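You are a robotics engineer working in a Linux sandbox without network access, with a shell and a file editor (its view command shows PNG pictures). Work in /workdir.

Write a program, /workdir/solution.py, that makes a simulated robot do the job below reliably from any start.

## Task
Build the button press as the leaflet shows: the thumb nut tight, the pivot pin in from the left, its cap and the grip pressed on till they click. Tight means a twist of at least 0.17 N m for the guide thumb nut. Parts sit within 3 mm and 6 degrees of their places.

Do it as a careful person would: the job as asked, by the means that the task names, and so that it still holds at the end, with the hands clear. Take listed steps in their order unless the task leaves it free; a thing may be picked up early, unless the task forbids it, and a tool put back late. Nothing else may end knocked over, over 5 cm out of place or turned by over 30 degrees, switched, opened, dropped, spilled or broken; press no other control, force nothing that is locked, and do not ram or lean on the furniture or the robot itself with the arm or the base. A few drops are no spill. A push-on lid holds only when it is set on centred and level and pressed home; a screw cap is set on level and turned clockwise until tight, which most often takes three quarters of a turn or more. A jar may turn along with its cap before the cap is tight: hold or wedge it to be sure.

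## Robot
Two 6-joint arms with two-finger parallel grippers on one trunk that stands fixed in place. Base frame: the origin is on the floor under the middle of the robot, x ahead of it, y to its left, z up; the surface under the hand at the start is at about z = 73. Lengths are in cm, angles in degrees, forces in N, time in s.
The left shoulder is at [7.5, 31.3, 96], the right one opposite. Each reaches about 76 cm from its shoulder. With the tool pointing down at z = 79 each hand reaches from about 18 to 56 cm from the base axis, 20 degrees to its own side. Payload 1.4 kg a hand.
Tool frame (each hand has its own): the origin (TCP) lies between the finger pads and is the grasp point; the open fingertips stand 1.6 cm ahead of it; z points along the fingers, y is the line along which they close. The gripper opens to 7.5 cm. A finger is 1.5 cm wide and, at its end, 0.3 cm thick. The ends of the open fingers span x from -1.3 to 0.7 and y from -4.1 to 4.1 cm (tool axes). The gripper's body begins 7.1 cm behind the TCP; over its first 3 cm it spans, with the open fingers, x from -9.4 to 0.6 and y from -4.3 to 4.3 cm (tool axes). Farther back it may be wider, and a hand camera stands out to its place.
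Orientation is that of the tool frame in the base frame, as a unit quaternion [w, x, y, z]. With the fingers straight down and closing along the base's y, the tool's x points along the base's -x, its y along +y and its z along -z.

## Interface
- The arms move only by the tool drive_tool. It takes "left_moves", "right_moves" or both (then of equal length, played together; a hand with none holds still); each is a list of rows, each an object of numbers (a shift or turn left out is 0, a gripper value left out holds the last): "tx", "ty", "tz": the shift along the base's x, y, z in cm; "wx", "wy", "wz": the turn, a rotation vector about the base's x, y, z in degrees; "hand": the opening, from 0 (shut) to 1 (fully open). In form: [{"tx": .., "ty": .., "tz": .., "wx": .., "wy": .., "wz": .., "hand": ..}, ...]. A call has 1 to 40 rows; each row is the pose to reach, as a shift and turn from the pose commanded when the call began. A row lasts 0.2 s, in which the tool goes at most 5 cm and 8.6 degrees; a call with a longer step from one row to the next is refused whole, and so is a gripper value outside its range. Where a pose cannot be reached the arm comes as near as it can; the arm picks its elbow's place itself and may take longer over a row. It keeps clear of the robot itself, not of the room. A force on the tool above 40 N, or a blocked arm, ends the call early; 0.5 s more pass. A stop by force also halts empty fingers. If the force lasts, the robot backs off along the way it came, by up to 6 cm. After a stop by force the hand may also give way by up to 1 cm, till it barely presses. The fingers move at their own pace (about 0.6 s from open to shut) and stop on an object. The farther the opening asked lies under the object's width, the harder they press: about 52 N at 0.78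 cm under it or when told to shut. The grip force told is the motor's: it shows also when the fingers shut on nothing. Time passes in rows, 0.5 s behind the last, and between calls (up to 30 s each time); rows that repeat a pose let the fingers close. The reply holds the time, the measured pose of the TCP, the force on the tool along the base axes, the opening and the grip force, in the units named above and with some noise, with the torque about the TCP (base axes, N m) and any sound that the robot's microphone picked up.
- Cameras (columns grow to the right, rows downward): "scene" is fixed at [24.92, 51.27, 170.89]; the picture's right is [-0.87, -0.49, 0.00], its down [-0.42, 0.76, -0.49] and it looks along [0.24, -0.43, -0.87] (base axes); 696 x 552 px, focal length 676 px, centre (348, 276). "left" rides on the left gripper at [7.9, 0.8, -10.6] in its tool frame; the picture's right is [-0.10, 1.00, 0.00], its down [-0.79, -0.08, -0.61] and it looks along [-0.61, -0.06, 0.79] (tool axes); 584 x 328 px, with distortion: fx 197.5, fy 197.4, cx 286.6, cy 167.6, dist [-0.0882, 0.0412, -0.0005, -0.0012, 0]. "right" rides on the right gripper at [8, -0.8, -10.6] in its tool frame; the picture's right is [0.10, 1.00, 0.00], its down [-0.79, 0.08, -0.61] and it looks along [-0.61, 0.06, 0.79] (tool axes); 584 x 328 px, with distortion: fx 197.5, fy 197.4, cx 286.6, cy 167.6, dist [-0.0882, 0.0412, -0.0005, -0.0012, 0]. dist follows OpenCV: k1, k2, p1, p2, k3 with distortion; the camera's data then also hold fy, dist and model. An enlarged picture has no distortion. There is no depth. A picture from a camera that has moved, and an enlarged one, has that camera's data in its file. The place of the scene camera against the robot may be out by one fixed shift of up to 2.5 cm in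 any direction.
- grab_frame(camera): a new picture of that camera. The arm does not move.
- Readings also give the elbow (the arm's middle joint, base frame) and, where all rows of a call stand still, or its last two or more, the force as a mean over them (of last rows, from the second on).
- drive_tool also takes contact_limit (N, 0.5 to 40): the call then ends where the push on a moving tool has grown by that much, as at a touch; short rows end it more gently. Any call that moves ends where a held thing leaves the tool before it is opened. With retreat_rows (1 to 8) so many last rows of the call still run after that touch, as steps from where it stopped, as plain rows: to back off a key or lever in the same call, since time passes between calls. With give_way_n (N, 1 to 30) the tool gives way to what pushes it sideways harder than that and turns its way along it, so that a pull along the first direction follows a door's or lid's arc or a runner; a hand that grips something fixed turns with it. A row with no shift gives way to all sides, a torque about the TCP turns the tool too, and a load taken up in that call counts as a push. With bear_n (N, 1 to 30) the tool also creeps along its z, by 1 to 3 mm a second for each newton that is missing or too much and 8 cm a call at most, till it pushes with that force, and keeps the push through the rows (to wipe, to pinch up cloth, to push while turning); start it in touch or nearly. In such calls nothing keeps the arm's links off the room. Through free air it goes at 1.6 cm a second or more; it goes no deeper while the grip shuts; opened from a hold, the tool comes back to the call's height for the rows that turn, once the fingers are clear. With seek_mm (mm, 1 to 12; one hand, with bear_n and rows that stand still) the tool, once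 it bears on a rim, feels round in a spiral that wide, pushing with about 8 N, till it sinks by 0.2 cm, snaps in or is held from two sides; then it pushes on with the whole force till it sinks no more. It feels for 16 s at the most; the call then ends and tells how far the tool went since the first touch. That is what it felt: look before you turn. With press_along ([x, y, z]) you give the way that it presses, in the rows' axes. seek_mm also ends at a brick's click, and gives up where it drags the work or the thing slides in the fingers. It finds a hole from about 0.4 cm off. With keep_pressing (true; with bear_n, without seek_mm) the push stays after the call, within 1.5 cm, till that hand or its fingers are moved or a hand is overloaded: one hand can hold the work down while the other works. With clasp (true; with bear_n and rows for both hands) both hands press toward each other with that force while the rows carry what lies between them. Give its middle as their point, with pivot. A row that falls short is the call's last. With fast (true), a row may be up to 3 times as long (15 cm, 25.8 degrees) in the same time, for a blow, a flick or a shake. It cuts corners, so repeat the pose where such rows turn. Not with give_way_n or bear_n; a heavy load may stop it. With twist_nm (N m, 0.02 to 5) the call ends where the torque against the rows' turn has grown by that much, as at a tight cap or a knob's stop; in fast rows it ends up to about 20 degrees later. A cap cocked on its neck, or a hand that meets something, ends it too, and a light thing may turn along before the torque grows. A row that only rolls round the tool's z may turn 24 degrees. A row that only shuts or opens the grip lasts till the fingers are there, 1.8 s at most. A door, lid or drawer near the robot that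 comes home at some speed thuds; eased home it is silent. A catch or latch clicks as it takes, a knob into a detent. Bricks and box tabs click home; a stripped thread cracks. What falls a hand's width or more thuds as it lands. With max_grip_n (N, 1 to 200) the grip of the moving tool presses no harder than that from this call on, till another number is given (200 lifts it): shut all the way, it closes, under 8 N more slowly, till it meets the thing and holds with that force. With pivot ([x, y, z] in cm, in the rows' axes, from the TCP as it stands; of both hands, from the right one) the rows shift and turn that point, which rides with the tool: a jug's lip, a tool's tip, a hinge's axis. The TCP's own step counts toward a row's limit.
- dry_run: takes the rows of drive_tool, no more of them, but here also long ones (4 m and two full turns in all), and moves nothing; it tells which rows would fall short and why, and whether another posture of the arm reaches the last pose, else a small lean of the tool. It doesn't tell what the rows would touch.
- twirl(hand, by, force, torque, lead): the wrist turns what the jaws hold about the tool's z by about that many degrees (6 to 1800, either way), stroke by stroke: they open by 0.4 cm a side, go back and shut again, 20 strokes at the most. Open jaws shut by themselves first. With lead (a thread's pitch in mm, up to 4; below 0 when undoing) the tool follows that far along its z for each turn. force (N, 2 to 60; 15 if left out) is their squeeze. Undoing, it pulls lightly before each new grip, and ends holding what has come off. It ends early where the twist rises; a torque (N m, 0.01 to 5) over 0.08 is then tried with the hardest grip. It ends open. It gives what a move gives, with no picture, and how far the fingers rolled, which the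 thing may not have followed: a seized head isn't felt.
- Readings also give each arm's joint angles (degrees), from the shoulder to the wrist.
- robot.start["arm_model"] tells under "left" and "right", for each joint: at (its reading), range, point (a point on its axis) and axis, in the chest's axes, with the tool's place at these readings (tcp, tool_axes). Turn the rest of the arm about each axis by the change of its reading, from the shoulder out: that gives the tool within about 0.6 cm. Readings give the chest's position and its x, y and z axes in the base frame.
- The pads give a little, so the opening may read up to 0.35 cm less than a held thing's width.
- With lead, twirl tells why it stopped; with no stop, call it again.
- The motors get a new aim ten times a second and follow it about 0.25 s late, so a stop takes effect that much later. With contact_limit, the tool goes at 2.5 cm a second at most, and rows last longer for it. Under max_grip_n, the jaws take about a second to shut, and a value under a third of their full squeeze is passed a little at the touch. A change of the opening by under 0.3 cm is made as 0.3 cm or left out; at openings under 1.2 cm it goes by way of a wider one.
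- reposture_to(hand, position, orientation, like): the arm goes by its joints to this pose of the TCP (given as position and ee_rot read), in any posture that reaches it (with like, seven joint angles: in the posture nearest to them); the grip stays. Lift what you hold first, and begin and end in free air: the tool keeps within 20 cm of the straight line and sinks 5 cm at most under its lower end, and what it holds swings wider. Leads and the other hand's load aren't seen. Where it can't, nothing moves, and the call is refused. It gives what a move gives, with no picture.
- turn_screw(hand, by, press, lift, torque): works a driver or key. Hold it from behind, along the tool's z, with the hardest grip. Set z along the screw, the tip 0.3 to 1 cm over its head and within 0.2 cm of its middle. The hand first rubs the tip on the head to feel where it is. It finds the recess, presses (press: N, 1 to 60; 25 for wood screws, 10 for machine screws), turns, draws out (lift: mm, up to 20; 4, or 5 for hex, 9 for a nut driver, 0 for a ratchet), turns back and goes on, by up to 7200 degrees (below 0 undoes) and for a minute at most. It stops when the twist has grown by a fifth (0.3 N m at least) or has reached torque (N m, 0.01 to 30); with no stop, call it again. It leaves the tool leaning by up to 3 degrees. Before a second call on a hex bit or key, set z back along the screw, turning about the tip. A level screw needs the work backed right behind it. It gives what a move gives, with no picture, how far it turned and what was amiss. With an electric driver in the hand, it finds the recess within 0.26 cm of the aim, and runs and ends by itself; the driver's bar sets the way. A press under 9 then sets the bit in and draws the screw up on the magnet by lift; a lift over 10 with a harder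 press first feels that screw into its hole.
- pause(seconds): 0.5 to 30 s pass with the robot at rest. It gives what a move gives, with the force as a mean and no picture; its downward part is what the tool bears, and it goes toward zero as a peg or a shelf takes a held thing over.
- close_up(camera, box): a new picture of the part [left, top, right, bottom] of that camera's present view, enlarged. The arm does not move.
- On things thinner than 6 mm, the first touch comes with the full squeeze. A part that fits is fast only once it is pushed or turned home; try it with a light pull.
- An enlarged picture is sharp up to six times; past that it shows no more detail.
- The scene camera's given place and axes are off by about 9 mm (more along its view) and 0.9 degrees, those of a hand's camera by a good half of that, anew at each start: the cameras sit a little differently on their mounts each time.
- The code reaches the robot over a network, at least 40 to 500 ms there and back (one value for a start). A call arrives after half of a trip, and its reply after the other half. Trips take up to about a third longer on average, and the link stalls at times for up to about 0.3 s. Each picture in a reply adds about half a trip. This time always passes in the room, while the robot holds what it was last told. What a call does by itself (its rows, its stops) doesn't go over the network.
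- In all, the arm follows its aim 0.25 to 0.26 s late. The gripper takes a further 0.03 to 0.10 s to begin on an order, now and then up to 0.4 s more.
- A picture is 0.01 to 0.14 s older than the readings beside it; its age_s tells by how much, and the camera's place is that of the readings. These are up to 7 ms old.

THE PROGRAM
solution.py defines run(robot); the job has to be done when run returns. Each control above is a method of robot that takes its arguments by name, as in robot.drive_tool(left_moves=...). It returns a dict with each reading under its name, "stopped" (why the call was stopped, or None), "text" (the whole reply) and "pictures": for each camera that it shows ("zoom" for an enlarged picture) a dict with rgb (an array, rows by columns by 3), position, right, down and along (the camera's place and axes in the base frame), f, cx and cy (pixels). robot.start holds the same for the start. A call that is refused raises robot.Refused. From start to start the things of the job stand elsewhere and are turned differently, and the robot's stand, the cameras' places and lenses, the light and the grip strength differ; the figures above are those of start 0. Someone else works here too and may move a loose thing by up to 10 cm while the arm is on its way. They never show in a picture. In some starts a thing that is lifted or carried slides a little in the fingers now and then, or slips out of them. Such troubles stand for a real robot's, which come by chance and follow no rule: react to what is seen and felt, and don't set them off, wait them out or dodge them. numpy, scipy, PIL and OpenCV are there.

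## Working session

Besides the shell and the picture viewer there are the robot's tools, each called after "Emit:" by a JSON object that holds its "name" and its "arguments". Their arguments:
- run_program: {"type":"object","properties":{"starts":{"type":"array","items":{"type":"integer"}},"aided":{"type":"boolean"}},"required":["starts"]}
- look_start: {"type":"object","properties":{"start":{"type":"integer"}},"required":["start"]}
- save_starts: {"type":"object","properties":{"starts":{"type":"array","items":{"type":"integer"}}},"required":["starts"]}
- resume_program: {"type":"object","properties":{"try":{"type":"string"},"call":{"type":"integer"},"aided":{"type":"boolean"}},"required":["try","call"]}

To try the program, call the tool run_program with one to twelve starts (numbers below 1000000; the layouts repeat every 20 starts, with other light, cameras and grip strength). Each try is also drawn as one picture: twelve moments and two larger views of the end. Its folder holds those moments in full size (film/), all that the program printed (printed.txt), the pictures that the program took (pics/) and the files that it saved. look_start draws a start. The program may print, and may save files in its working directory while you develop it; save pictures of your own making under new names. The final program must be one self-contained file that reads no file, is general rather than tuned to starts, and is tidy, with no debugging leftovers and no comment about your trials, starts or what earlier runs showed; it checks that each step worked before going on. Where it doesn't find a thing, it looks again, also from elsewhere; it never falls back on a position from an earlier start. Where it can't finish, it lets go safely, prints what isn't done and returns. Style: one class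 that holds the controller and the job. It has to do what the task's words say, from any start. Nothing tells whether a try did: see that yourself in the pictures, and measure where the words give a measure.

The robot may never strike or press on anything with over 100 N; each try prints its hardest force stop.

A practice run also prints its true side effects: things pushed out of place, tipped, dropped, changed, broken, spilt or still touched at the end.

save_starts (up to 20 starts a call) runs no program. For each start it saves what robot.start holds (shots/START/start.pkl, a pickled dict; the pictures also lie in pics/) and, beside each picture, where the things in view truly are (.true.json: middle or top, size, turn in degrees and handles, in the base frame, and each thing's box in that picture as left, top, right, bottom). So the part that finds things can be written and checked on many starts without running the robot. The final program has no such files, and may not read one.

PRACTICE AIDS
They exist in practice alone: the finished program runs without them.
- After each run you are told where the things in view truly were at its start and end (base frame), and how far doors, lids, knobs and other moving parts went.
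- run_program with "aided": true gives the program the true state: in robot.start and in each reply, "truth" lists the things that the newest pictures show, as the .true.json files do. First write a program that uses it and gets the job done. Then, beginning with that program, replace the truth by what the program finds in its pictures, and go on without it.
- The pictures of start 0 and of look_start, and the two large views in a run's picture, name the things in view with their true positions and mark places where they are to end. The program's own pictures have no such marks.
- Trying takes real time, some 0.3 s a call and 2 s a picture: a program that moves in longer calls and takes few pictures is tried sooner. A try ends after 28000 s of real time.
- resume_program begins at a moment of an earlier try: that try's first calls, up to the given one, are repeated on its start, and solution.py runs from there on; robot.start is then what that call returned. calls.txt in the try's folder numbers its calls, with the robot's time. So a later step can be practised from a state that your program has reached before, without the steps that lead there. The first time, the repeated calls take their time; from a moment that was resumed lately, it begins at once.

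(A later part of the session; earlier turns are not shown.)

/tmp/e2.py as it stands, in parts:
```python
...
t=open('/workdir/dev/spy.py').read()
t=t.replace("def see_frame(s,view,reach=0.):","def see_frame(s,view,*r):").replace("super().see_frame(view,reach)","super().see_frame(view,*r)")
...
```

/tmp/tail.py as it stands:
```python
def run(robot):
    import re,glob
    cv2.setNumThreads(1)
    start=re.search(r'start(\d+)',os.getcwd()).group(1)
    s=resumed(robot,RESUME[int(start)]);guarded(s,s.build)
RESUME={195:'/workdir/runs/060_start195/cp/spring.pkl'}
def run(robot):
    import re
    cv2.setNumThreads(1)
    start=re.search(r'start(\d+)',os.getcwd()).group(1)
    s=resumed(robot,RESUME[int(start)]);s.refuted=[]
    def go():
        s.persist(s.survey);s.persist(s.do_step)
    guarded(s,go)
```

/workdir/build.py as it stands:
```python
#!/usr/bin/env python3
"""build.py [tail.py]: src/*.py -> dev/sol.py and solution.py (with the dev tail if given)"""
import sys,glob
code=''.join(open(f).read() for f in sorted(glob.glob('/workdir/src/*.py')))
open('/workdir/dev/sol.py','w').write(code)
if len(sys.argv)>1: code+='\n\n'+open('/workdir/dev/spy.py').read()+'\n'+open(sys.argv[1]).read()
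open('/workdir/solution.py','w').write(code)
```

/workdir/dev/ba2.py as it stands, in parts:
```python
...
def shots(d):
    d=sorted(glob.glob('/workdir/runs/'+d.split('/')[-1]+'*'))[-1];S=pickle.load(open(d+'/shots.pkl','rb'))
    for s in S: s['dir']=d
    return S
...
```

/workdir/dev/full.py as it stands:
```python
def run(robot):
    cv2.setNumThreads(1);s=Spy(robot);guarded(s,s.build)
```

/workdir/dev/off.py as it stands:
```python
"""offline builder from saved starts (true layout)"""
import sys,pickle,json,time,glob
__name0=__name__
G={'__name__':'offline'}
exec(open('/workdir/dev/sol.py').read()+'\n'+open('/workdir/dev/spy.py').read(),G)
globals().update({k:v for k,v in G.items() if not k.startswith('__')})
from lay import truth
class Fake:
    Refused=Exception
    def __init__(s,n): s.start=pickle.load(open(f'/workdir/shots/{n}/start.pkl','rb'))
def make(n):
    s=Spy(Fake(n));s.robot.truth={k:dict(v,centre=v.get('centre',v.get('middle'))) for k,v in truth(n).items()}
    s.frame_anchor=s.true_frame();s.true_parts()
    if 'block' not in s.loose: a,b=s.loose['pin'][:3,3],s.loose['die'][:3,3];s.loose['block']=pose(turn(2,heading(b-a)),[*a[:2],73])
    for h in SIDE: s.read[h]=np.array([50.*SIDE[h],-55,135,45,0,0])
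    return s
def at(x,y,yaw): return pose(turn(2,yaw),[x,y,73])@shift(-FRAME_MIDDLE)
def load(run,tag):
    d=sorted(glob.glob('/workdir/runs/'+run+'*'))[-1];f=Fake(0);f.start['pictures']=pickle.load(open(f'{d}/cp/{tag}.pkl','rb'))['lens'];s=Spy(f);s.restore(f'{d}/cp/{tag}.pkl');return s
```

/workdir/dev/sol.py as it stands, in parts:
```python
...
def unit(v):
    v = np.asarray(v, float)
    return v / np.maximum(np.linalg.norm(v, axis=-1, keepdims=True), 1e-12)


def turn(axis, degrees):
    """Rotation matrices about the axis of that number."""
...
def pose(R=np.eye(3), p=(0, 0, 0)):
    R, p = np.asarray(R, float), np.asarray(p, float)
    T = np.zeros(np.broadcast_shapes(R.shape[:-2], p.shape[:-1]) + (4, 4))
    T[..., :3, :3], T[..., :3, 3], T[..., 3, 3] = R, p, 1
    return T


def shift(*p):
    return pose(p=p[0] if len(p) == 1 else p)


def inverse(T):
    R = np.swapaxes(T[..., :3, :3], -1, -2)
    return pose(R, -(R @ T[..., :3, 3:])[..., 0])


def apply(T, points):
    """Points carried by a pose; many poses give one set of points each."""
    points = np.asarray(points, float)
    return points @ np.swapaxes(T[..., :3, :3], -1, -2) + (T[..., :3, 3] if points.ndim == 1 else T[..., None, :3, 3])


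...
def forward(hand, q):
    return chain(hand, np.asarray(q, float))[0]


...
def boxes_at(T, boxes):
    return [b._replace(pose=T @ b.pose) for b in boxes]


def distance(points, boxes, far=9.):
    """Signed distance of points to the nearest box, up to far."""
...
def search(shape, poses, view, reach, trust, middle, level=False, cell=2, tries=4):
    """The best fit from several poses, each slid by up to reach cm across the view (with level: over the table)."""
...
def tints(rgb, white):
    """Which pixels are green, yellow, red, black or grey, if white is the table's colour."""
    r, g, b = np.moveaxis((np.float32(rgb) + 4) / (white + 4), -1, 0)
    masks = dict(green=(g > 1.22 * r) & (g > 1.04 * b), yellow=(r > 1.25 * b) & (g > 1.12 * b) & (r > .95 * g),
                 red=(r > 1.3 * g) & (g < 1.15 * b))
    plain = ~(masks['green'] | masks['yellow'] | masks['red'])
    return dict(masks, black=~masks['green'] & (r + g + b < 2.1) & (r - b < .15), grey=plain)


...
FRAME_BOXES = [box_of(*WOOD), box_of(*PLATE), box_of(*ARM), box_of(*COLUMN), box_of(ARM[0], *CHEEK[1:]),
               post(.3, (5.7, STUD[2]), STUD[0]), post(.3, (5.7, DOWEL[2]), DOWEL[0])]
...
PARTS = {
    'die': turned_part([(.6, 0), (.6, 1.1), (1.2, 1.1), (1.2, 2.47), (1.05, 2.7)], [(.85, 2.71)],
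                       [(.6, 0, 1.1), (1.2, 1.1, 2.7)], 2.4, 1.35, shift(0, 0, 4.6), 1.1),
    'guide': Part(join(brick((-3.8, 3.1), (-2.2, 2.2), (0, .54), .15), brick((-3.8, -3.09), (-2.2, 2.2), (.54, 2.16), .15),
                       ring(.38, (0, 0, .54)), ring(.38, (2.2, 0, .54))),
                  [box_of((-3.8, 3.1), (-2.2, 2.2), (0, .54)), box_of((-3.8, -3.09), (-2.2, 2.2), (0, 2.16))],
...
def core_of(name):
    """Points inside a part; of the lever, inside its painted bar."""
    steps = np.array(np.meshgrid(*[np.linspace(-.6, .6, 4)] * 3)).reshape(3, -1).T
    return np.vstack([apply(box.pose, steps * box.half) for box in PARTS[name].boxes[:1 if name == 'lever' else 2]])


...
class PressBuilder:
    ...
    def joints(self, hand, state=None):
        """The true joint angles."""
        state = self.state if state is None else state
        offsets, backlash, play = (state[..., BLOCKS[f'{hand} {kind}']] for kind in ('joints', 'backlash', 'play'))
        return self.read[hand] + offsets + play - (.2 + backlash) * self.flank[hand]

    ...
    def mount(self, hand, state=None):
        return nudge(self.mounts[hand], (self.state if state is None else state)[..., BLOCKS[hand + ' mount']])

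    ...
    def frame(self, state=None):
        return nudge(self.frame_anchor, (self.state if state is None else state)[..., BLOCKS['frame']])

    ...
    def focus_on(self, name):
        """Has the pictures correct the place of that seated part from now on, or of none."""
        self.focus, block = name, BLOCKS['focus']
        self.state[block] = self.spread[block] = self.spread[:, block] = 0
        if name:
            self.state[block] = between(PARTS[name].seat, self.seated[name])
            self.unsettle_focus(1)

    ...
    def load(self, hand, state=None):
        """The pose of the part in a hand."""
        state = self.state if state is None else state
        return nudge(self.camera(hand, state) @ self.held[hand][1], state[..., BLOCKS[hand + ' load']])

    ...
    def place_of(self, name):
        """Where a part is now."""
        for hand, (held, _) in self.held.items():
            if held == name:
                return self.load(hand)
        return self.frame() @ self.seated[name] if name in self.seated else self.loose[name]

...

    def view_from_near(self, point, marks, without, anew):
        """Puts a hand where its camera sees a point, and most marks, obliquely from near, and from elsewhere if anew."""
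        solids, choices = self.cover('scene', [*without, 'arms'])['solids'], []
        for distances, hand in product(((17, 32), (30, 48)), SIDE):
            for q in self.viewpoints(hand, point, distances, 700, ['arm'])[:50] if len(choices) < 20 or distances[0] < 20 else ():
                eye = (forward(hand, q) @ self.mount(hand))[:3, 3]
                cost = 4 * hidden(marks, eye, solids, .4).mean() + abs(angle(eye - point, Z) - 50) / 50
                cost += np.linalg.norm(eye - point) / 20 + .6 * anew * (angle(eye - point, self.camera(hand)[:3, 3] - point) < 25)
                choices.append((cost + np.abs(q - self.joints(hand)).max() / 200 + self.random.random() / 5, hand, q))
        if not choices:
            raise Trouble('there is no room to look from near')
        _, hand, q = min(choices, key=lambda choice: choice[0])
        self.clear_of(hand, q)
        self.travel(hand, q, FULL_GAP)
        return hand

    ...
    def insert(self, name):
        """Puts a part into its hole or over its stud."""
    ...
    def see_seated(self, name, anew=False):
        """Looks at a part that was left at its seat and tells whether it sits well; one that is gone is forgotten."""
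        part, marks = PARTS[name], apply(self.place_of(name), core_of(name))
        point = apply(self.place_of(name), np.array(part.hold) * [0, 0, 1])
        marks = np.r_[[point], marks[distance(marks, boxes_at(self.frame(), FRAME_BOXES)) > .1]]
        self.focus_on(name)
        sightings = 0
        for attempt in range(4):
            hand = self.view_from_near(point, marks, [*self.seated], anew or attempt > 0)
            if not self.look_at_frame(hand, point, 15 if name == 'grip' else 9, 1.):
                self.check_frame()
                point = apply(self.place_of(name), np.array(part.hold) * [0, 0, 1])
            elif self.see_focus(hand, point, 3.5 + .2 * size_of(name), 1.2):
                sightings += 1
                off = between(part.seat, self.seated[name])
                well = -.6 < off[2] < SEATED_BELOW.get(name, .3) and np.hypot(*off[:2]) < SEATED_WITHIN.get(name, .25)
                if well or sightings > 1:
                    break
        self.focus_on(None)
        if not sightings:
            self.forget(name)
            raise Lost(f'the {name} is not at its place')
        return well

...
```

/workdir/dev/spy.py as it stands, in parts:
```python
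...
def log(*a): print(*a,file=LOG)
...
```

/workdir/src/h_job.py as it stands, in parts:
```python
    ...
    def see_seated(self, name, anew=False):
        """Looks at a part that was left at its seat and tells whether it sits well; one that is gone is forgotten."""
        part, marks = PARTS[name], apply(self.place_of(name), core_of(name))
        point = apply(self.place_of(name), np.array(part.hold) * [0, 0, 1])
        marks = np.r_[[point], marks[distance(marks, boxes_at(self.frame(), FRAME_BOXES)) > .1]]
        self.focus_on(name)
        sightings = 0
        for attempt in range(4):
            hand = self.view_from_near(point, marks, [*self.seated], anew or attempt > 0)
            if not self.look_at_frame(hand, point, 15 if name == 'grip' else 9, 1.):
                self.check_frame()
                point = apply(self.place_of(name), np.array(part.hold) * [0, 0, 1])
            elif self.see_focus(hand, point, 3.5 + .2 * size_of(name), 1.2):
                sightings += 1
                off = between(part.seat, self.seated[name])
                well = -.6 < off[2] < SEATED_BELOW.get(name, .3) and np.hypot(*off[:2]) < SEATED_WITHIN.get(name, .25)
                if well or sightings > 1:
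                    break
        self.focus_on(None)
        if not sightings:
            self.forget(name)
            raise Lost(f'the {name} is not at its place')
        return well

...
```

View /tmp/a.png

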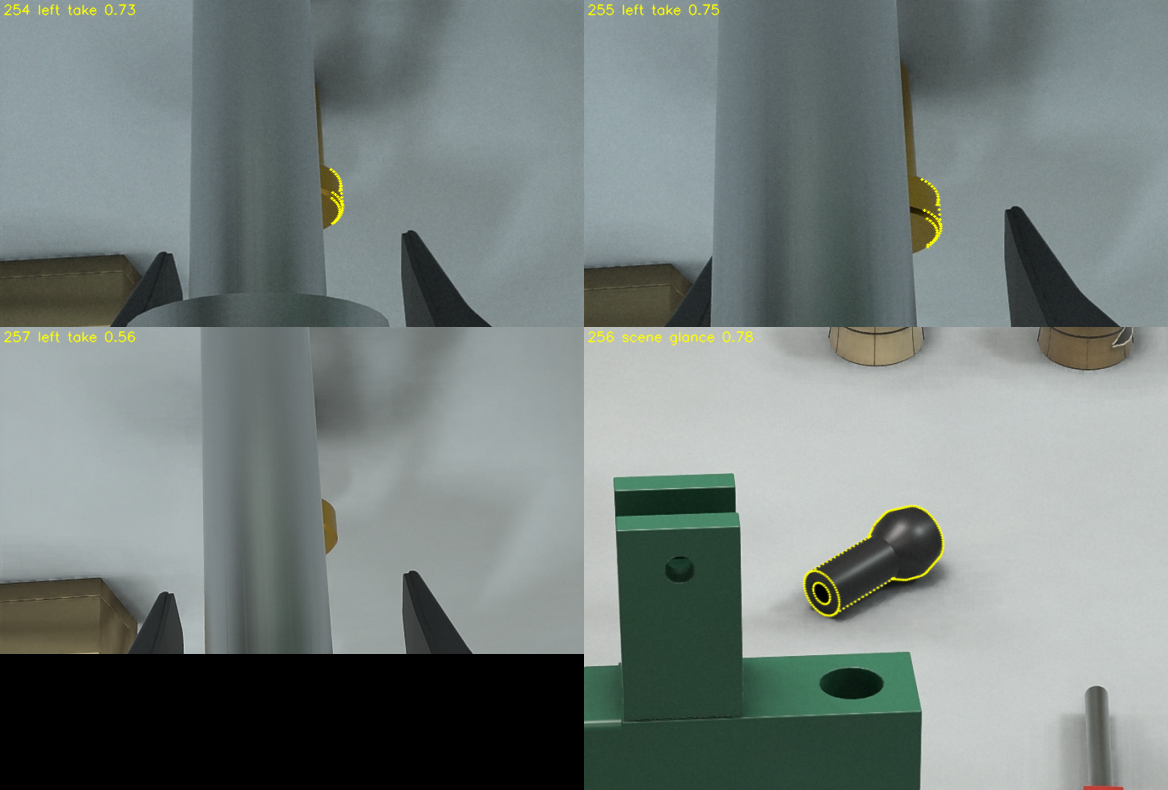

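```bash
cd /workdir; python - <<'E'
import sys
sys.path.insert(0,'/workdir/dev'); from ed import *
sub("red=(r > 1.3 * g) & (g < 1.15 * b))","red=(r > 1.3 * g) & (g - b < .3 * (r - b)))")
E
grep -n "def lay\b" -A22 src/f_parts.py; grep -n "def lower\b" -A24 src/f_parts.py;  grep -n "def rock\b" -A12 src/f_parts.py; grep -n "def stroke\b" -A10 src/f_parts.py; cd dev; cat > t8.py <<'E'
import numpy as np,glob,re
rows=[]
for d in sorted(glob.glob('../runs/0[56][0-9]_*')):
    try: log=open(d+'/log.txt').read()
    except Exception: continue
    for m in re.finditer(r"enter \['left'\] None\n((?:   .*\n)*?)\[[^\]]*\] lower \['left'\] (\w+)",log):
        pre=log[:m.start()];st=re.findall(r'STEP (\w+)',pre)
        if not st or st[-1]!='pin': continue
        f=re.findall(r'focus lever True [\d.]+ \[([^\]]*)\]',pre)
        if not f: continue
        v=np.array(f[-1].split(),float);t=re.findall(r'DONE lever \(array\(\[([^\]]*)\]',pre)
        rows.append((v[1],v[2],d[8:],m.group(1).count('rock')//1,m.group(2),t[-1] if t else '',v[3],v[5]))
for r in sorted(rows):
    if r[3] or r[4]=='False': print(r)
a=np.array([(r[0],r[1],r[3]>0) for r in rows])
for lo,hi in ((-1,-.15),(-.15,-.1),(-.1,-.05),(-.05,0),(0,.05),(.05,.1),(.1,.15),(.15,1)):
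    s=(a[:,0]>=lo)&(a[:,0]<hi);print(lo,hi,s.sum(),a[s,2].sum())
E
python t8.py
```

```text
523:    def lay(self, hand, seat, within, newtons):
524-        """Lays the held part on its seat; if it drifts aside as it comes down, it is lifted and aimed against that."""
525-        aim = np.zeros(2)
526-        for attempt in range(5):
527-            if attempt:
528-                self.slide(hand, self.over_seat(hand, seat, .5), .4, free=False)
529-            self.align(hand, seat, .3, .06)
530-            off = self.stroke(hand, seat, [(rows, *aim, -.1, 0, 0, 0, 0, 0, -newtons) for rows in (3, 2)])
531-            if np.hypot(*off[:2]) < within + .02 * attempt and off[2] < .3:
532-                return
533-            aim -= .5 * np.clip(off[:2], -.3, .3)
534-
535-    # ------------------------------------------------------------ pressing a part home with both hands
536-
537-    def strength(self, hand, q, way):
538-        """The force with which a hand can push that way before its aim leads it too far."""
539-        lead = give(hand, q, PINCH, 30 * way)
540-        return 30 * MOST_LEAD / np.abs(lead).max() if self.spare_angle(hand, q + lead) > -1 else 0.
541-
542-    def grasp_worth(self, hand, grasps, gap, without, way=None, enough=20):
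543-        """For tool poses in the frame's axes: how well the hand gets there and pushes that way; 0 where it can't."""
544-        q, spare = self.reach(hand, np.array([self.frame() @ grasps @ shift(0, 0, -back) for back in (0, 2.5)]))
545-        able, worth = np.flatnonzero((spare.min(0) > 3) & (np.abs(q[0, :, 4]) < 72)), np.zeros(len(grasps))
512:    def lower(self, hand, seat, height, tries=3, newtons=3., twist=0.):
513-        """Pushes the held part along its seat's axis to a height, rocking it where it sticks; tells whether it got there."""
514-        off, stuck = self.off_seat(hand, seat), 0
515-        while off[2] > height + .15 and stuck < tries:
516-            before, goal = off[2], max(height, off[2] - .9)
517-            off = self.stroke(hand, seat, [np.r_[rows, off[:2] * .5, goal, 0, 0, 0, 0, 0, -newtons] for rows in (3, 1)])
518-            if off[2] > max(goal + .15, before - .3):
519-                stuck += 1
520-                off = self.rock(hand, seat, newtons + stuck, twist) if stuck < tries else off
521-        return off[2] < height + .3
522-
523-    def lay(self, hand, seat, within, newtons):
524-        """Lays the held part on its seat; if it drifts aside as it comes down, it is lifted and aimed against that."""
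525-        aim = np.zeros(2)
526-        for attempt in range(5):
527-            if attempt:
528-                self.slide(hand, self.over_seat(hand, seat, .5), .4, free=False)
529-            self.align(hand, seat, .3, .06)
530-            off = self.stroke(hand, seat, [(rows, *aim, -.1, 0, 0, 0, 0, 0, -newtons) for rows in (3, 2)])
531-            if np.hypot(*off[:2]) < within + .02 * attempt and off[2] < .3:
532-                return
533-            aim -= .5 * np.clip(off[:2], -.3, .3)
534-
535-    # ------------------------------------------------------------ pressing a part home with both hands
536-
483:    def rock(self, hand, seat, newtons=4., twist=0.):
484-        """Wobbles the held part about its leading end while it is pushed along its seat's axis."""
485-        height = self.off_seat(hand, seat)[2] - .1
486-        keys = [np.r_[1, 0, 0, height, 2.5 * np.cos(a), 2.5 * np.sin(a), twist * np.sin(a / 2), 0, 0, -newtons]
487-                for a in np.arange(12) * np.pi / 3]
488-        return self.stroke(hand, seat, keys + [np.r_[2, 0, 0, height, 0, 0, 0, 0, 0, -newtons]])
489-
490-    def enter(self, hand, seat, mouth, tries=9):
491-        """Feels the held part into its seat's mouth: upright at first, and leaning if that fails."""
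492-        name = self.held[hand][0]
493-        deep = mouth - ENTERED.get(name, .4)
494-        for attempt in range(tries):
495-            self.align(hand, seat, mouth + .3, .06)
450:    def stroke(self, hand, seat, keys):
451-        """Traces keys from a seat with the held part, which may touch something; returns how far off the seat it ends."""
452-        self.trace(hand, self.work() @ seat, self.in_hand(hand), keys)
453-        self.check_load(hand)
454-        self.unsettle_load(hand, .04, .7)
455-        self.unsettle_focus(.5)
456-        return self.off_seat(hand, seat)
457-
458-    def leanings(self, hand, seat, height):
459-        """Directions across the seat in which there is room to lean the held part, the surest first."""
460-        name = self.held[hand][0]
(np.float64(-0.16), np.float64(-0.2), '062_start215', 3, 'False', ' 0.05, -2.53, 22.7 ', np.float64(0.69), np.float64(0.37))
(np.float64(-0.16), np.float64(-0.14), '055_start176', 1, 'True', ' 0.02, -2.39, 22.7 ', np.float64(1.1), np.float64(-0.23))
(np.float64(-0.08), np.float64(-0.08), '055_start176', 3, 'False', ' 0.02, -2.39, 22.7 ', np.float64(0.77), np.float64(0.24))
(np.float64(-0.05), np.float64(-0.06), '055_start164', 3, 'False', '-0.03, -2.2 , 22.7 ', np.float64(0.58), np.float64(-0.23))
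(np.float64(-0.02), np.float64(0.07), '055_start161', 3, 'False', ' 0.05, -1.83, 22.7 ', np.float64(0.18), np.float64(0.32))
(np.float64(0.0), np.float64(0.01), '060_start199', 1, 'True', '-0.04, -1.95, 22.7 ', np.float64(0.31), np.float64(0.17))
(np.float64(0.0), np.float64(0.05), '055_start172', 1, 'True', '-0.1 , -1.89, 22.7 ', np.float64(0.14), np.float64(0.08))
(np.float64(0.01), np.float64(0.09), '055_start173', 3, 'False', ' 0.02, -1.84, 22.7 ', np.float64(0.21), np.float64(0.23))
(np.float64(0.02), np.float64(0.02), '067_start261', 3, 'False', '-0.14, -1.93, 22.7 ', np.float64(-0.03), np.float64(0.12))
(np.float64(0.02), np.float64(0.16), '055_start173', 3, 'False', ' 0.02, -1.84, 22.7 ', np.float64(0.21), np.float64(-0.29))
(np.float64(0.05), np.float64(0.17), '055_start163', 3, 'False', '-0.07, -1.76, 22.7 ', np.float64(0.19), np.float64(0.23))
(np.float64(0.06), np.float64(0.12), '052_start159', 3, 'False', '-0.07, -1.76, 22.7 ', np.float64(0.08), np.float64(-0.05))
(np.float64(0.11), np.float64(0.05), '067_start266', 1, 'True', '-0.08, -1.84, 22.7 ', np.float64(0.19), np.float64(-0.11))
(np.float64(0.13), np.float64(0.01), '055_start163', 2, 'True', ' 0.02, -1.97, 22.7 ', np.float64(1.38), np.float64(-1.01))
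(np.float64(0.14), np.float64(0.15), '052_start157', 3, 'False', '-0.06, -1.79, 22.7 ', np.float64(0.41), np.float64(-0.23))
-1 -0.15 3 2.0
-0.15 -0.1 4 0.0
-0.1 -0.05 17 1.0
-0.05 0 39 2.0
0 0.05 21 5.0
0.05 0.1 9 2.0
0.1 0.15 4 3.0
0.15 1 1 0.0
```

```bash
cd /workdir/dev; cat > t9.py <<'E'
import numpy as np,glob,re,pickle
from sol import *
np.set_printoptions(precision=2,suppress=True,linewidth=170)
rows=[]
for d in sorted(glob.glob('../runs/059_*')+glob.glob('../runs/06*')):
    try: log=open(d+'/log.txt').read();S=pickle.load(open(d+'/shots.pkl','rb'))
    except Exception: continue
    for m in re.finditer(r"v(\d+) (\w+) focus lever True ([\d.]+) \[([^\]]*)\]\n.*see_seated \['lever'\] (\w+)\n(.*)\n",log):
        n=int(m.group(1));s=S[n]
        if 'pin' in s['seated']: continue
        T=s['truth'];F=T['press frame'];M=pose(turn(2,F['yaw']),F['centre'])@shift(-1.75,-4.25,-12.1)
        t=apply(inverse(M),T['press lever']['centre']);v=np.array(m.group(4).split(),float)
        eye=apply(inverse(s['frame']),s['camera'][:3,3])-[0,0,22.7]
        nxt=re.search(r"enter \['left'\] None\n((?:   .*\n)*?)\[[^\]]*\] lower \['left'\] (\w+)",log[m.end():])
        lay=re.findall(r'lay .*-> \[([^\]]*)\]',log[:m.start()])[-1].split()[1]
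        rows.append((round(t[1]+2.1,2),v[1],v[2],lay,eye.round(),m.group(2)[0],m.group(3),m.group(5),d[8:],n,nxt and (nxt.group(1).count('rock'),nxt.group(2))))
for r in sorted(rows,key=lambda r:r[0]): print(*r)
a=np.array([(r[0],r[1],float(r[3])) for r in rows]);print(a.mean(0),a.std(0),np.corrcoef(a.T),(a[:,0]-a[:,1]).std())
E
python t9.py
```

```text
-0.48 -0.42 -0.08 0.09 [  0. -12.  11.] r 0.61 False 063_start217 335 (0, 'True')
-0.48 -0.54 -0.02 0.09 [-1. -8. 13.] r 0.69 False 063_start217 345 (0, 'True')
-0.43 -0.16 -0.2 -0.14 [  3. -11.  12.] r 0.66 True 062_start215 343 (3, 'False')
-0.43 -0.4 0.0 -0.14 [-5. -8. 14.] r 0.74 False 062_start215 398 (0, 'True')
-0.43 -0.48 0.02 -0.14 [-3. -9. 13.] r 0.70 False 062_start215 408 (0, 'True')
-0.23 -0.17 -0.05 -0.05 [ -1. -11.  15.] r 0.78 True 063_start221 344 (0, 'True')
-0.22 -0.12 -0.04 -0.16 [ -0. -12.  14.] r 0.72 True 064_start229 324 (0, 'True')
-0.16 -0.08 -0.07 -0.08 [ -3. -11.  11.] r 0.76 True 059_start164 306 (0, 'True')
-0.15 -0.08 -0.01 -0.12 [ -1. -18.  10.] r 0.68 True 063_start208 530 (0, 'True')
-0.13 -0.09 -0.02 -0.07 [ -1. -18.  19.] r 0.79 True 067_start270 325 (0, 'True')
-0.12 -0.03 -0.06 0. [  1. -14.  13.] r 0.78 True 059_start168 377 (0, 'True')
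-0.11 -0.08 -0.01 -0.01 [  9. -10.  14.] r 0.72 True 064_start236 317 (0, 'True')
-0.1 -0.08 -0.07 0.15 [ -0. -11.  12.] r 0.60 True 060_start197 341 (0, 'True')
-0.09 -0.02 -0.02 0.14 [  1. -12.  13.] r 0.77 True 062_start200 353 (0, 'True')
-0.09 -0.09 -0.03 0.03 [ -1. -17.  18.] r 0.77 True 063_start226 352 (0, 'True')
-0.09 0.01 -0.02 0.07 [  6. -10.  13.] r 0.81 True 064_start234 323 (0, 'True')
-0.08 -0.04 -0.06 -0.02 [  1. -13.  13.] r 0.80 True 060_start210 384 (0, 'True')
-0.07 -0.02 0.05 0.09 [  0. -11.  10.] l 0.59 True 064_start237 360 (0, 'True')
-0.06 -0.04 0.0 -0.01 [ -0. -12.  12.] l 0.76 True 059_start189 403 (0, 'True')
-0.06 -0.1 -0.03 -0.05 [  1. -11.  13.] r 0.70 True 063_start218 324 (0, 'True')
-0.05 -0.05 -0.04 -0.07 [  1. -15.  14.] r 0.75 True 059_start194 338 (0, 'True')
-0.04 -0.06 -0.05 -0.05 [  5. -10.  14.] r 0.72 True 064_start227 348 (0, 'True')
-0.04 -0.03 -0.02 -0.02 [ -3. -11.  15.] r 0.79 True 067_start267 303 (0, 'True')
-0.02 -0.02 0.03 0.02 [ -1. -16.  10.] r 0.77 True 059_start182 293 (0, 'True')
-0.02 -0.03 0.03 -0.04 [ 7. -9. 16.] r 0.75 True 062_start204 378 (0, 'True')
-0.02 -0.02 0.01 0.07 [ -1. -13.  16.] r 0.71 True 062_start215 431 (0, 'True')
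-0.02 -0.04 0.0 0.07 [  3. -10.  14.] r 0.62 True 062_start215 439 (0, 'True')
-0.02 -0.06 -0.02 0.04 [ -1. -12.  16.] r 0.84 True 063_start220 334 (0, 'True')
-0.02 -0.05 -0.01 -0.01 [  0. -14.  14.] r 0.86 True 067_start268 447 (0, 'True')
-0.01 -0.03 -0.04 0.01 [ -0. -13.  14.] r 0.83 True 059_start160 322 (0, 'True')
0.0 -0.0 0.01 0.15 [ 1. -8. 15.] r 0.87 True 060_start181 441 (0, 'True')
0.0 -0.04 0.02 -0.01 [  6. -12.  14.] r 0.72 True 064_start235 327 (0, 'True')
0.0 0.04 0.03 0.04 [  7. -11.  17.] r 0.74 True 064_start238 304 (0, 'True')
0.01 -0.02 -0.03 -0.02 [  1. -13.  15.] r 0.82 True 060_start212 333 (0, 'True')
0.01 0.05 -0.02 0.05 [-8. -9. 12.] r 0.80 True 067_start264 330 (0, 'True')
0.02 -0.02 -0.01 0.03 [ -0. -14.  15.] r 0.73 True 060_start211 336 (0, 'True')
0.02 -0.01 0.01 0.1 [  0. -18.  18.] r 0.65 True 062_start205 303 (0, 'True')
0.03 -0.02 0.01 0.04 [ -0. -15.  12.] r 0.76 True 059_start186 312 (0, 'True')
0.03 -0.02 -0.02 -0.07 [  2. -12.  11.] r 0.71 True 062_start206 355 (0, 'True')
0.03 -0.0 0.04 -0.02 [  1. -16.  16.] r 0.71 True 062_start209 433 (0, 'True')
0.03 -0.05 0.0 0.04 [  1. -11.  13.] r 0.67 True 064_start230 344 (0, 'True')
0.04 -0.07 -0.03 -0.05 [ -0. -10.  13.] r 0.72 True 059_start183 309 (0, 'True')
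0.04 0.1 0.01 0.11 [ -6. -12.  14.] r 0.68 True 067_start265 426 (0, 'True')
0.04 -0.03 -0.02 0.11 [ 1. -9. 13.] r 0.71 True 067_start265 445 (0, 'True')
0.05 -0.03 -0.0 0.06 [ -1. -11.  13.] r 0.70 True 062_start202 291 (0, 'True')
0.05 0.03 0.01 0.13 [  0. -18.  17.] r 0.84 True 063_start225 654 (0, 'True')
0.06 0.0 0.06 0.08 [ 9. -7. 12.] r 0.66 True 060_start187 384 (0, 'True')
0.06 -0.04 0.06 0.08 [  1. -10.   9.] r 0.65 True 060_start187 399 (0, 'True')
0.06 -0.03 0.03 0.04 [  2. -13.  11.] r 0.66 True 062_start214 317 (0, 'True')
0.06 -0.08 -0.01 0.06 [  1. -12.  12.] r 0.77 True 067_start262 326 (0, 'True')
0.07 -0.02 0.04 0.07 [  1. -20.  12.] r 0.73 True 059_start193 384 (0, 'True')
0.08 -0.03 -0.0 0.06 [ 1. -7. 14.] r 0.82 True 063_start222 314 (0, 'True')
0.08 -0.12 -0.03 -0.02 [ -1. -11.  15.] r 0.73 True 063_start224 317 (0, 'True')
0.1 -0.01 0.02 0.11 [  1. -12.  14.] r 0.66 True 064_start231 389 (0, 'True')
0.1 0.04 0.01 0.05 [ 0. -7. 16.] r 0.79 True 064_start232 334 (0, 'True')
0.1 -0.06 -0.01 0.03 [ 0. -8. 15.] r 0.87 True 067_start260 375 (0, 'True')
0.11 -0.03 0.07 0.05 [  1. -12.  11.] r 0.75 True 062_start213 384 (0, 'True')
0.11 -0.05 -0.02 0.03 [ -1. -14.  14.] r 0.86 True 064_start228 386 (0, 'True')
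0.12 0.02 0.02 0.05 [  1. -16.  12.] r 0.81 True 067_start269 429 (0, 'True')
0.13 0.0 0.02 0.09 [  0. -14.  13.] r 0.78 True 062_start196 373 (0, 'True')
0.13 -0.04 -0.0 0.15 [ 1. -9. 13.] r 0.83 True 062_start203 329 (0, 'True')
0.13 0.01 0.02 0.13 [  0. -13.  14.] l 0.78 True 063_start217 368 (0, 'True')
0.13 0.05 0.03 0.07 [  1. -15.  15.] r 0.70 True 063_start219 323 (0, 'True')
0.13 -0.06 -0.02 0.05 [  1. -11.  16.] r 0.80 True 063_start223 270 (0, 'True')
0.13 0.04 0.01 0.08 [ -1. -11.  16.] r 0.87 True 067_start263 286 (0, 'True')
0.14 -0.01 0.01 0.08 [  1. -13.  16.] r 0.80 True 059_start181 364 (0, 'True')
0.14 0.03 0.03 0.12 [ -2. -12.  15.] r 0.72 True 067_start261 832 (0, 'True')
0.15 -0.02 0.03 0.06 [-1. -8. 15.] r 0.78 True 060_start198 464 (0, 'True')
0.15 0.0 0.01 0.11 [ -4. -13.  15.] r 0.74 True 060_start199 358 (1, 'True')
0.16 0.11 -0.01 0.15 [  5. -10.  14.] r 0.68 True 063_start216 437 (0, 'True')
0.17 0.02 0.02 0.12 [ -0. -13.  15.] r 0.74 True 067_start261 741 (3, 'False')
0.19 0.05 0.04 0.11 [  1. -18.  14.] r 0.83 True 064_start233 569 (0, 'True')
0.19 0.04 0.01 0.08 [ -0. -14.  15.] r 0.79 True 067_start259 341 (0, 'True')
0.2 -0.03 -0.01 0.03 [ -1. -14.  13.] r 0.60 True 059_start185 301 (0, 'True')
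0.26 0.11 0.05 0.13 [  4. -11.  13.] r 0.76 True 067_start266 352 (1, 'True')
[-0.   -0.05  0.04] [0.16 0.11 0.08] [[1.   0.83 0.54]
 [0.83 1.   0.43]
 [0.54 0.43 1.  ]] 0.08765629849968949
```

```bash
cd /workdir; python - <<'E'
import sys
sys.path.insert(0,'/workdir/dev'); from ed import *
sub('''    def view_from_near(self, point, marks, without, anew):
        """Puts a hand where its camera sees a point, and most marks, obliquely from near, and from elsewhere if anew."""
''','''    def view_from_near(self, point, marks, without, anew, across=(0, 0, 0)):
        """Puts a hand where its camera sees a point, and most marks, obliquely from near, and from elsewhere if anew.

        It rather looks across that direction than along it."""
''')
sub('''                choices.append((cost + np.abs(q - self.joints(hand)).max() / 200 + self.random.random() / 5, hand, q))
''','''                cost += 2 * abs(unit(eye - point) @ across) + np.abs(q - self.joints(hand)).max() / 200
                choices.append((cost + self.random.random() / 5, hand, q))
''')
sub('''        self.focus_on(name)
        sightings = 0
''','''        slides = self.frame()[:3, 1] * (name == 'lever')  # how far its hole is off the fork's shows best from the side
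        self.focus_on(name)
        sightings = 0
''')
sub("anew or attempt > 0)","anew or attempt > 0, slides)")
E
python build.py; cd dev; cat > t10.py <<'E'
from off import *
for run in ('067_start259','067_start261','067_start262','067_start263','067_start266','067_start268'):
    s=load(run,'lever');name='lever'
    part, marks = PARTS[name], apply(s.place_of(name), core_of(name))
    point = apply(s.place_of(name), np.array(part.hold) * [0, 0, 1])
    marks = np.r_[[point], marks[distance(marks, boxes_at(s.frame(), FRAME_BOXES)) > .1]]
    s.clear_of=lambda *a:None
    s.travel=lambda hand,q,g:print(run,hand,apply(inverse(s.frame()),(forward(hand,q)@s.mount(hand))[:3,3]).round()-[0,0,23],apply(inverse(s.frame()),point))
    for k in range(2): s.view_from_near(point,marks,[*s.seated],False,s.frame()[:3,1])
E
python t10.py
```

```text
067_start259 right [  4. -10.  13.] [ 0.05  5.54 22.26]
067_start259 right [ 4. -8. 15.] [ 0.05  5.54 22.26]
067_start261 right [-0. -6. 15.] [-0.03  5.52 22.27]
067_start261 right [14.  4. 13.] [-0.03  5.52 22.27]
067_start262 right [11. -4. 12.] [ 0.04  5.42 22.23]
067_start262 right [10. -5. 12.] [ 0.04  5.42 22.23]
067_start263 right [-1. -8. 12.] [ 0.02  5.54 22.26]
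067_start263 right [ 3. -8. 10.] [ 0.02  5.54 22.26]
067_start266 right [18.  3. 16.] [-0.02  5.61 22.3 ]
067_start266 left [-16.   5.  12.] [-0.02  5.61 22.3 ]
067_start268 right [12. -5. 12.] [-0.05  5.45 22.24]
067_start268 right [14. -5. 14.] [-0.05  5.45 22.24]
```

```bash
cd /workdir; python - <<'E'
import re
p='src/h_job.py';t=open(p).read()
old=t[t.index("        part, marks = PARTS[name], apply(self.place_of(name), core_of(name))\n        point = apply(self.place_of(name), np.array(part.hold) * [0, 0, 1])"):t.index("        marks = np.r_[[point], marks[distance")]
t=t.replace(old,"""        part, marks = PARTS[name], apply(self.place_of(name), core_of(name))
        centre = np.array(part.hold) * [0, 1, 1]
        point = apply(self.place_of(name), centre)
""").replace("point = apply(self.place_of(name), np.array(part.hold) * [0, 0, 1])","point = apply(self.place_of(name), centre)")
open(p,'w').write(t)
E
python build.py; grep -n "def see_seated" -A27 src/h_job.py; cd dev; sed -i 's/\* \[0, 0, 1\]/* [0, 1, 1]/' t10.py; python t10.py
```

```text
243:    def see_seated(self, name, anew=False):
244-        """Looks at a part that was left at its seat and tells whether it sits well; one that is gone is forgotten."""
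245-        part, marks = PARTS[name], apply(self.place_of(name), core_of(name))
246-        centre = np.array(part.hold) * [0, 1, 1]
247-        point = apply(self.place_of(name), centre)
248-        marks = np.r_[[point], marks[distance(marks, boxes_at(self.frame(), FRAME_BOXES)) > .1]]
249-        slides = self.frame()[:3, 1] * (name == 'lever')  # how far its hole is off the fork's shows best from the side
250-        self.focus_on(name)
251-        sightings = 0
252-        for attempt in range(4):
253-            hand = self.view_from_near(point, marks, [*self.seated], anew or attempt > 0, slides)
254-            if not self.look_at_frame(hand, point, 15 if name == 'grip' else 9, 1.):
255-                self.check_frame()
256-                point = apply(self.place_of(name), centre)
257-            elif self.see_focus(hand, point, 3.5 + .2 * size_of(name), 1.2):
258-                sightings += 1
259-                off = between(part.seat, self.seated[name])
260-                well = -.6 < off[2] < SEATED_BELOW.get(name, .3) and np.hypot(*off[:2]) < SEATED_WITHIN.get(name, .25)
261-                if well or sightings > 1:
262-                    break
263-        self.focus_on(None)
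264-        if not sightings:
265-            self.forget(name)
266-            raise Lost(f'the {name} is not at its place')
267-        return well
268-
269-    def to_do(self):
270-        return [name for name in STEPS if name not in self.fast]
067_start259 right [ -0. -14.  13.] [ 0.03  0.34 22.23]
067_start259 right [  7. -10.  14.] [ 0.03  0.34 22.23]
067_start261 left [-10.  -9.  11.] [-0.02  0.32 22.27]
067_start261 right [ -3. -13.  16.] [-0.02  0.32 22.27]
067_start262 right [14. -3. 13.] [ 0.05  0.22 22.18]
067_start262 right [ 10. -10.  12.] [ 0.05  0.22 22.18]
067_start263 right [ 8. -6. 15.] [ 0.03  0.34 22.25]
067_start263 right [  9. -12.  13.] [ 0.03  0.34 22.25]
067_start266 right [18. -1. 16.] [-0.03  0.41 22.28]
067_start266 left [-18.   1.  14.] [-0.03  0.41 22.28]
067_start268 left [-19.  -3.  15.] [-0.03  0.25 22.19]
067_start268 right [14. -9. 14.] [-0.03  0.25 22.19]
```

```bash
cd /workdir; sed -i 's/cost += 2 \* abs(unit(eye - point) @ across)/cost += 4 * abs(unit(eye - point) @ across)/' src/e_find.py; python build.py; cd dev; python t10.py
```

```text
067_start259 left [-16.   1.   8.] [ 0.03  0.34 22.23]
067_start259 left [-20.   0.   8.] [ 0.03  0.34 22.23]
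067_start261 left [-17.  -0.  11.] [-0.02  0.32 22.27]
067_start261 right [15.  2. 14.] [-0.02  0.32 22.27]
067_start262 right [15. -2. 15.] [ 0.05  0.22 22.18]
067_start262 left [-12.  -1.  16.] [ 0.05  0.22 22.18]
067_start263 right [11. -3. 15.] [ 0.03  0.34 22.25]
067_start263 right [15. -0. 10.] [ 0.03  0.34 22.25]
067_start266 right [18. -1. 16.] [-0.03  0.41 22.28]
067_start266 left [-18.   1.  14.] [-0.03  0.41 22.28]
067_start268 left [-19.  -3.  15.] [-0.03  0.25 22.19]
067_start268 left [-21.  -2.  11.] [-0.03  0.25 22.19]
```

```bash
cd /workdir; python /tmp/lint.py | tail -5; python build.py dev/full.py; cp -r src /tmp/src_068
```

```text
unused local lean_in lean
unused local lay aim
unused local haul_way marks
unused local put_grip aim
attrs set()
```

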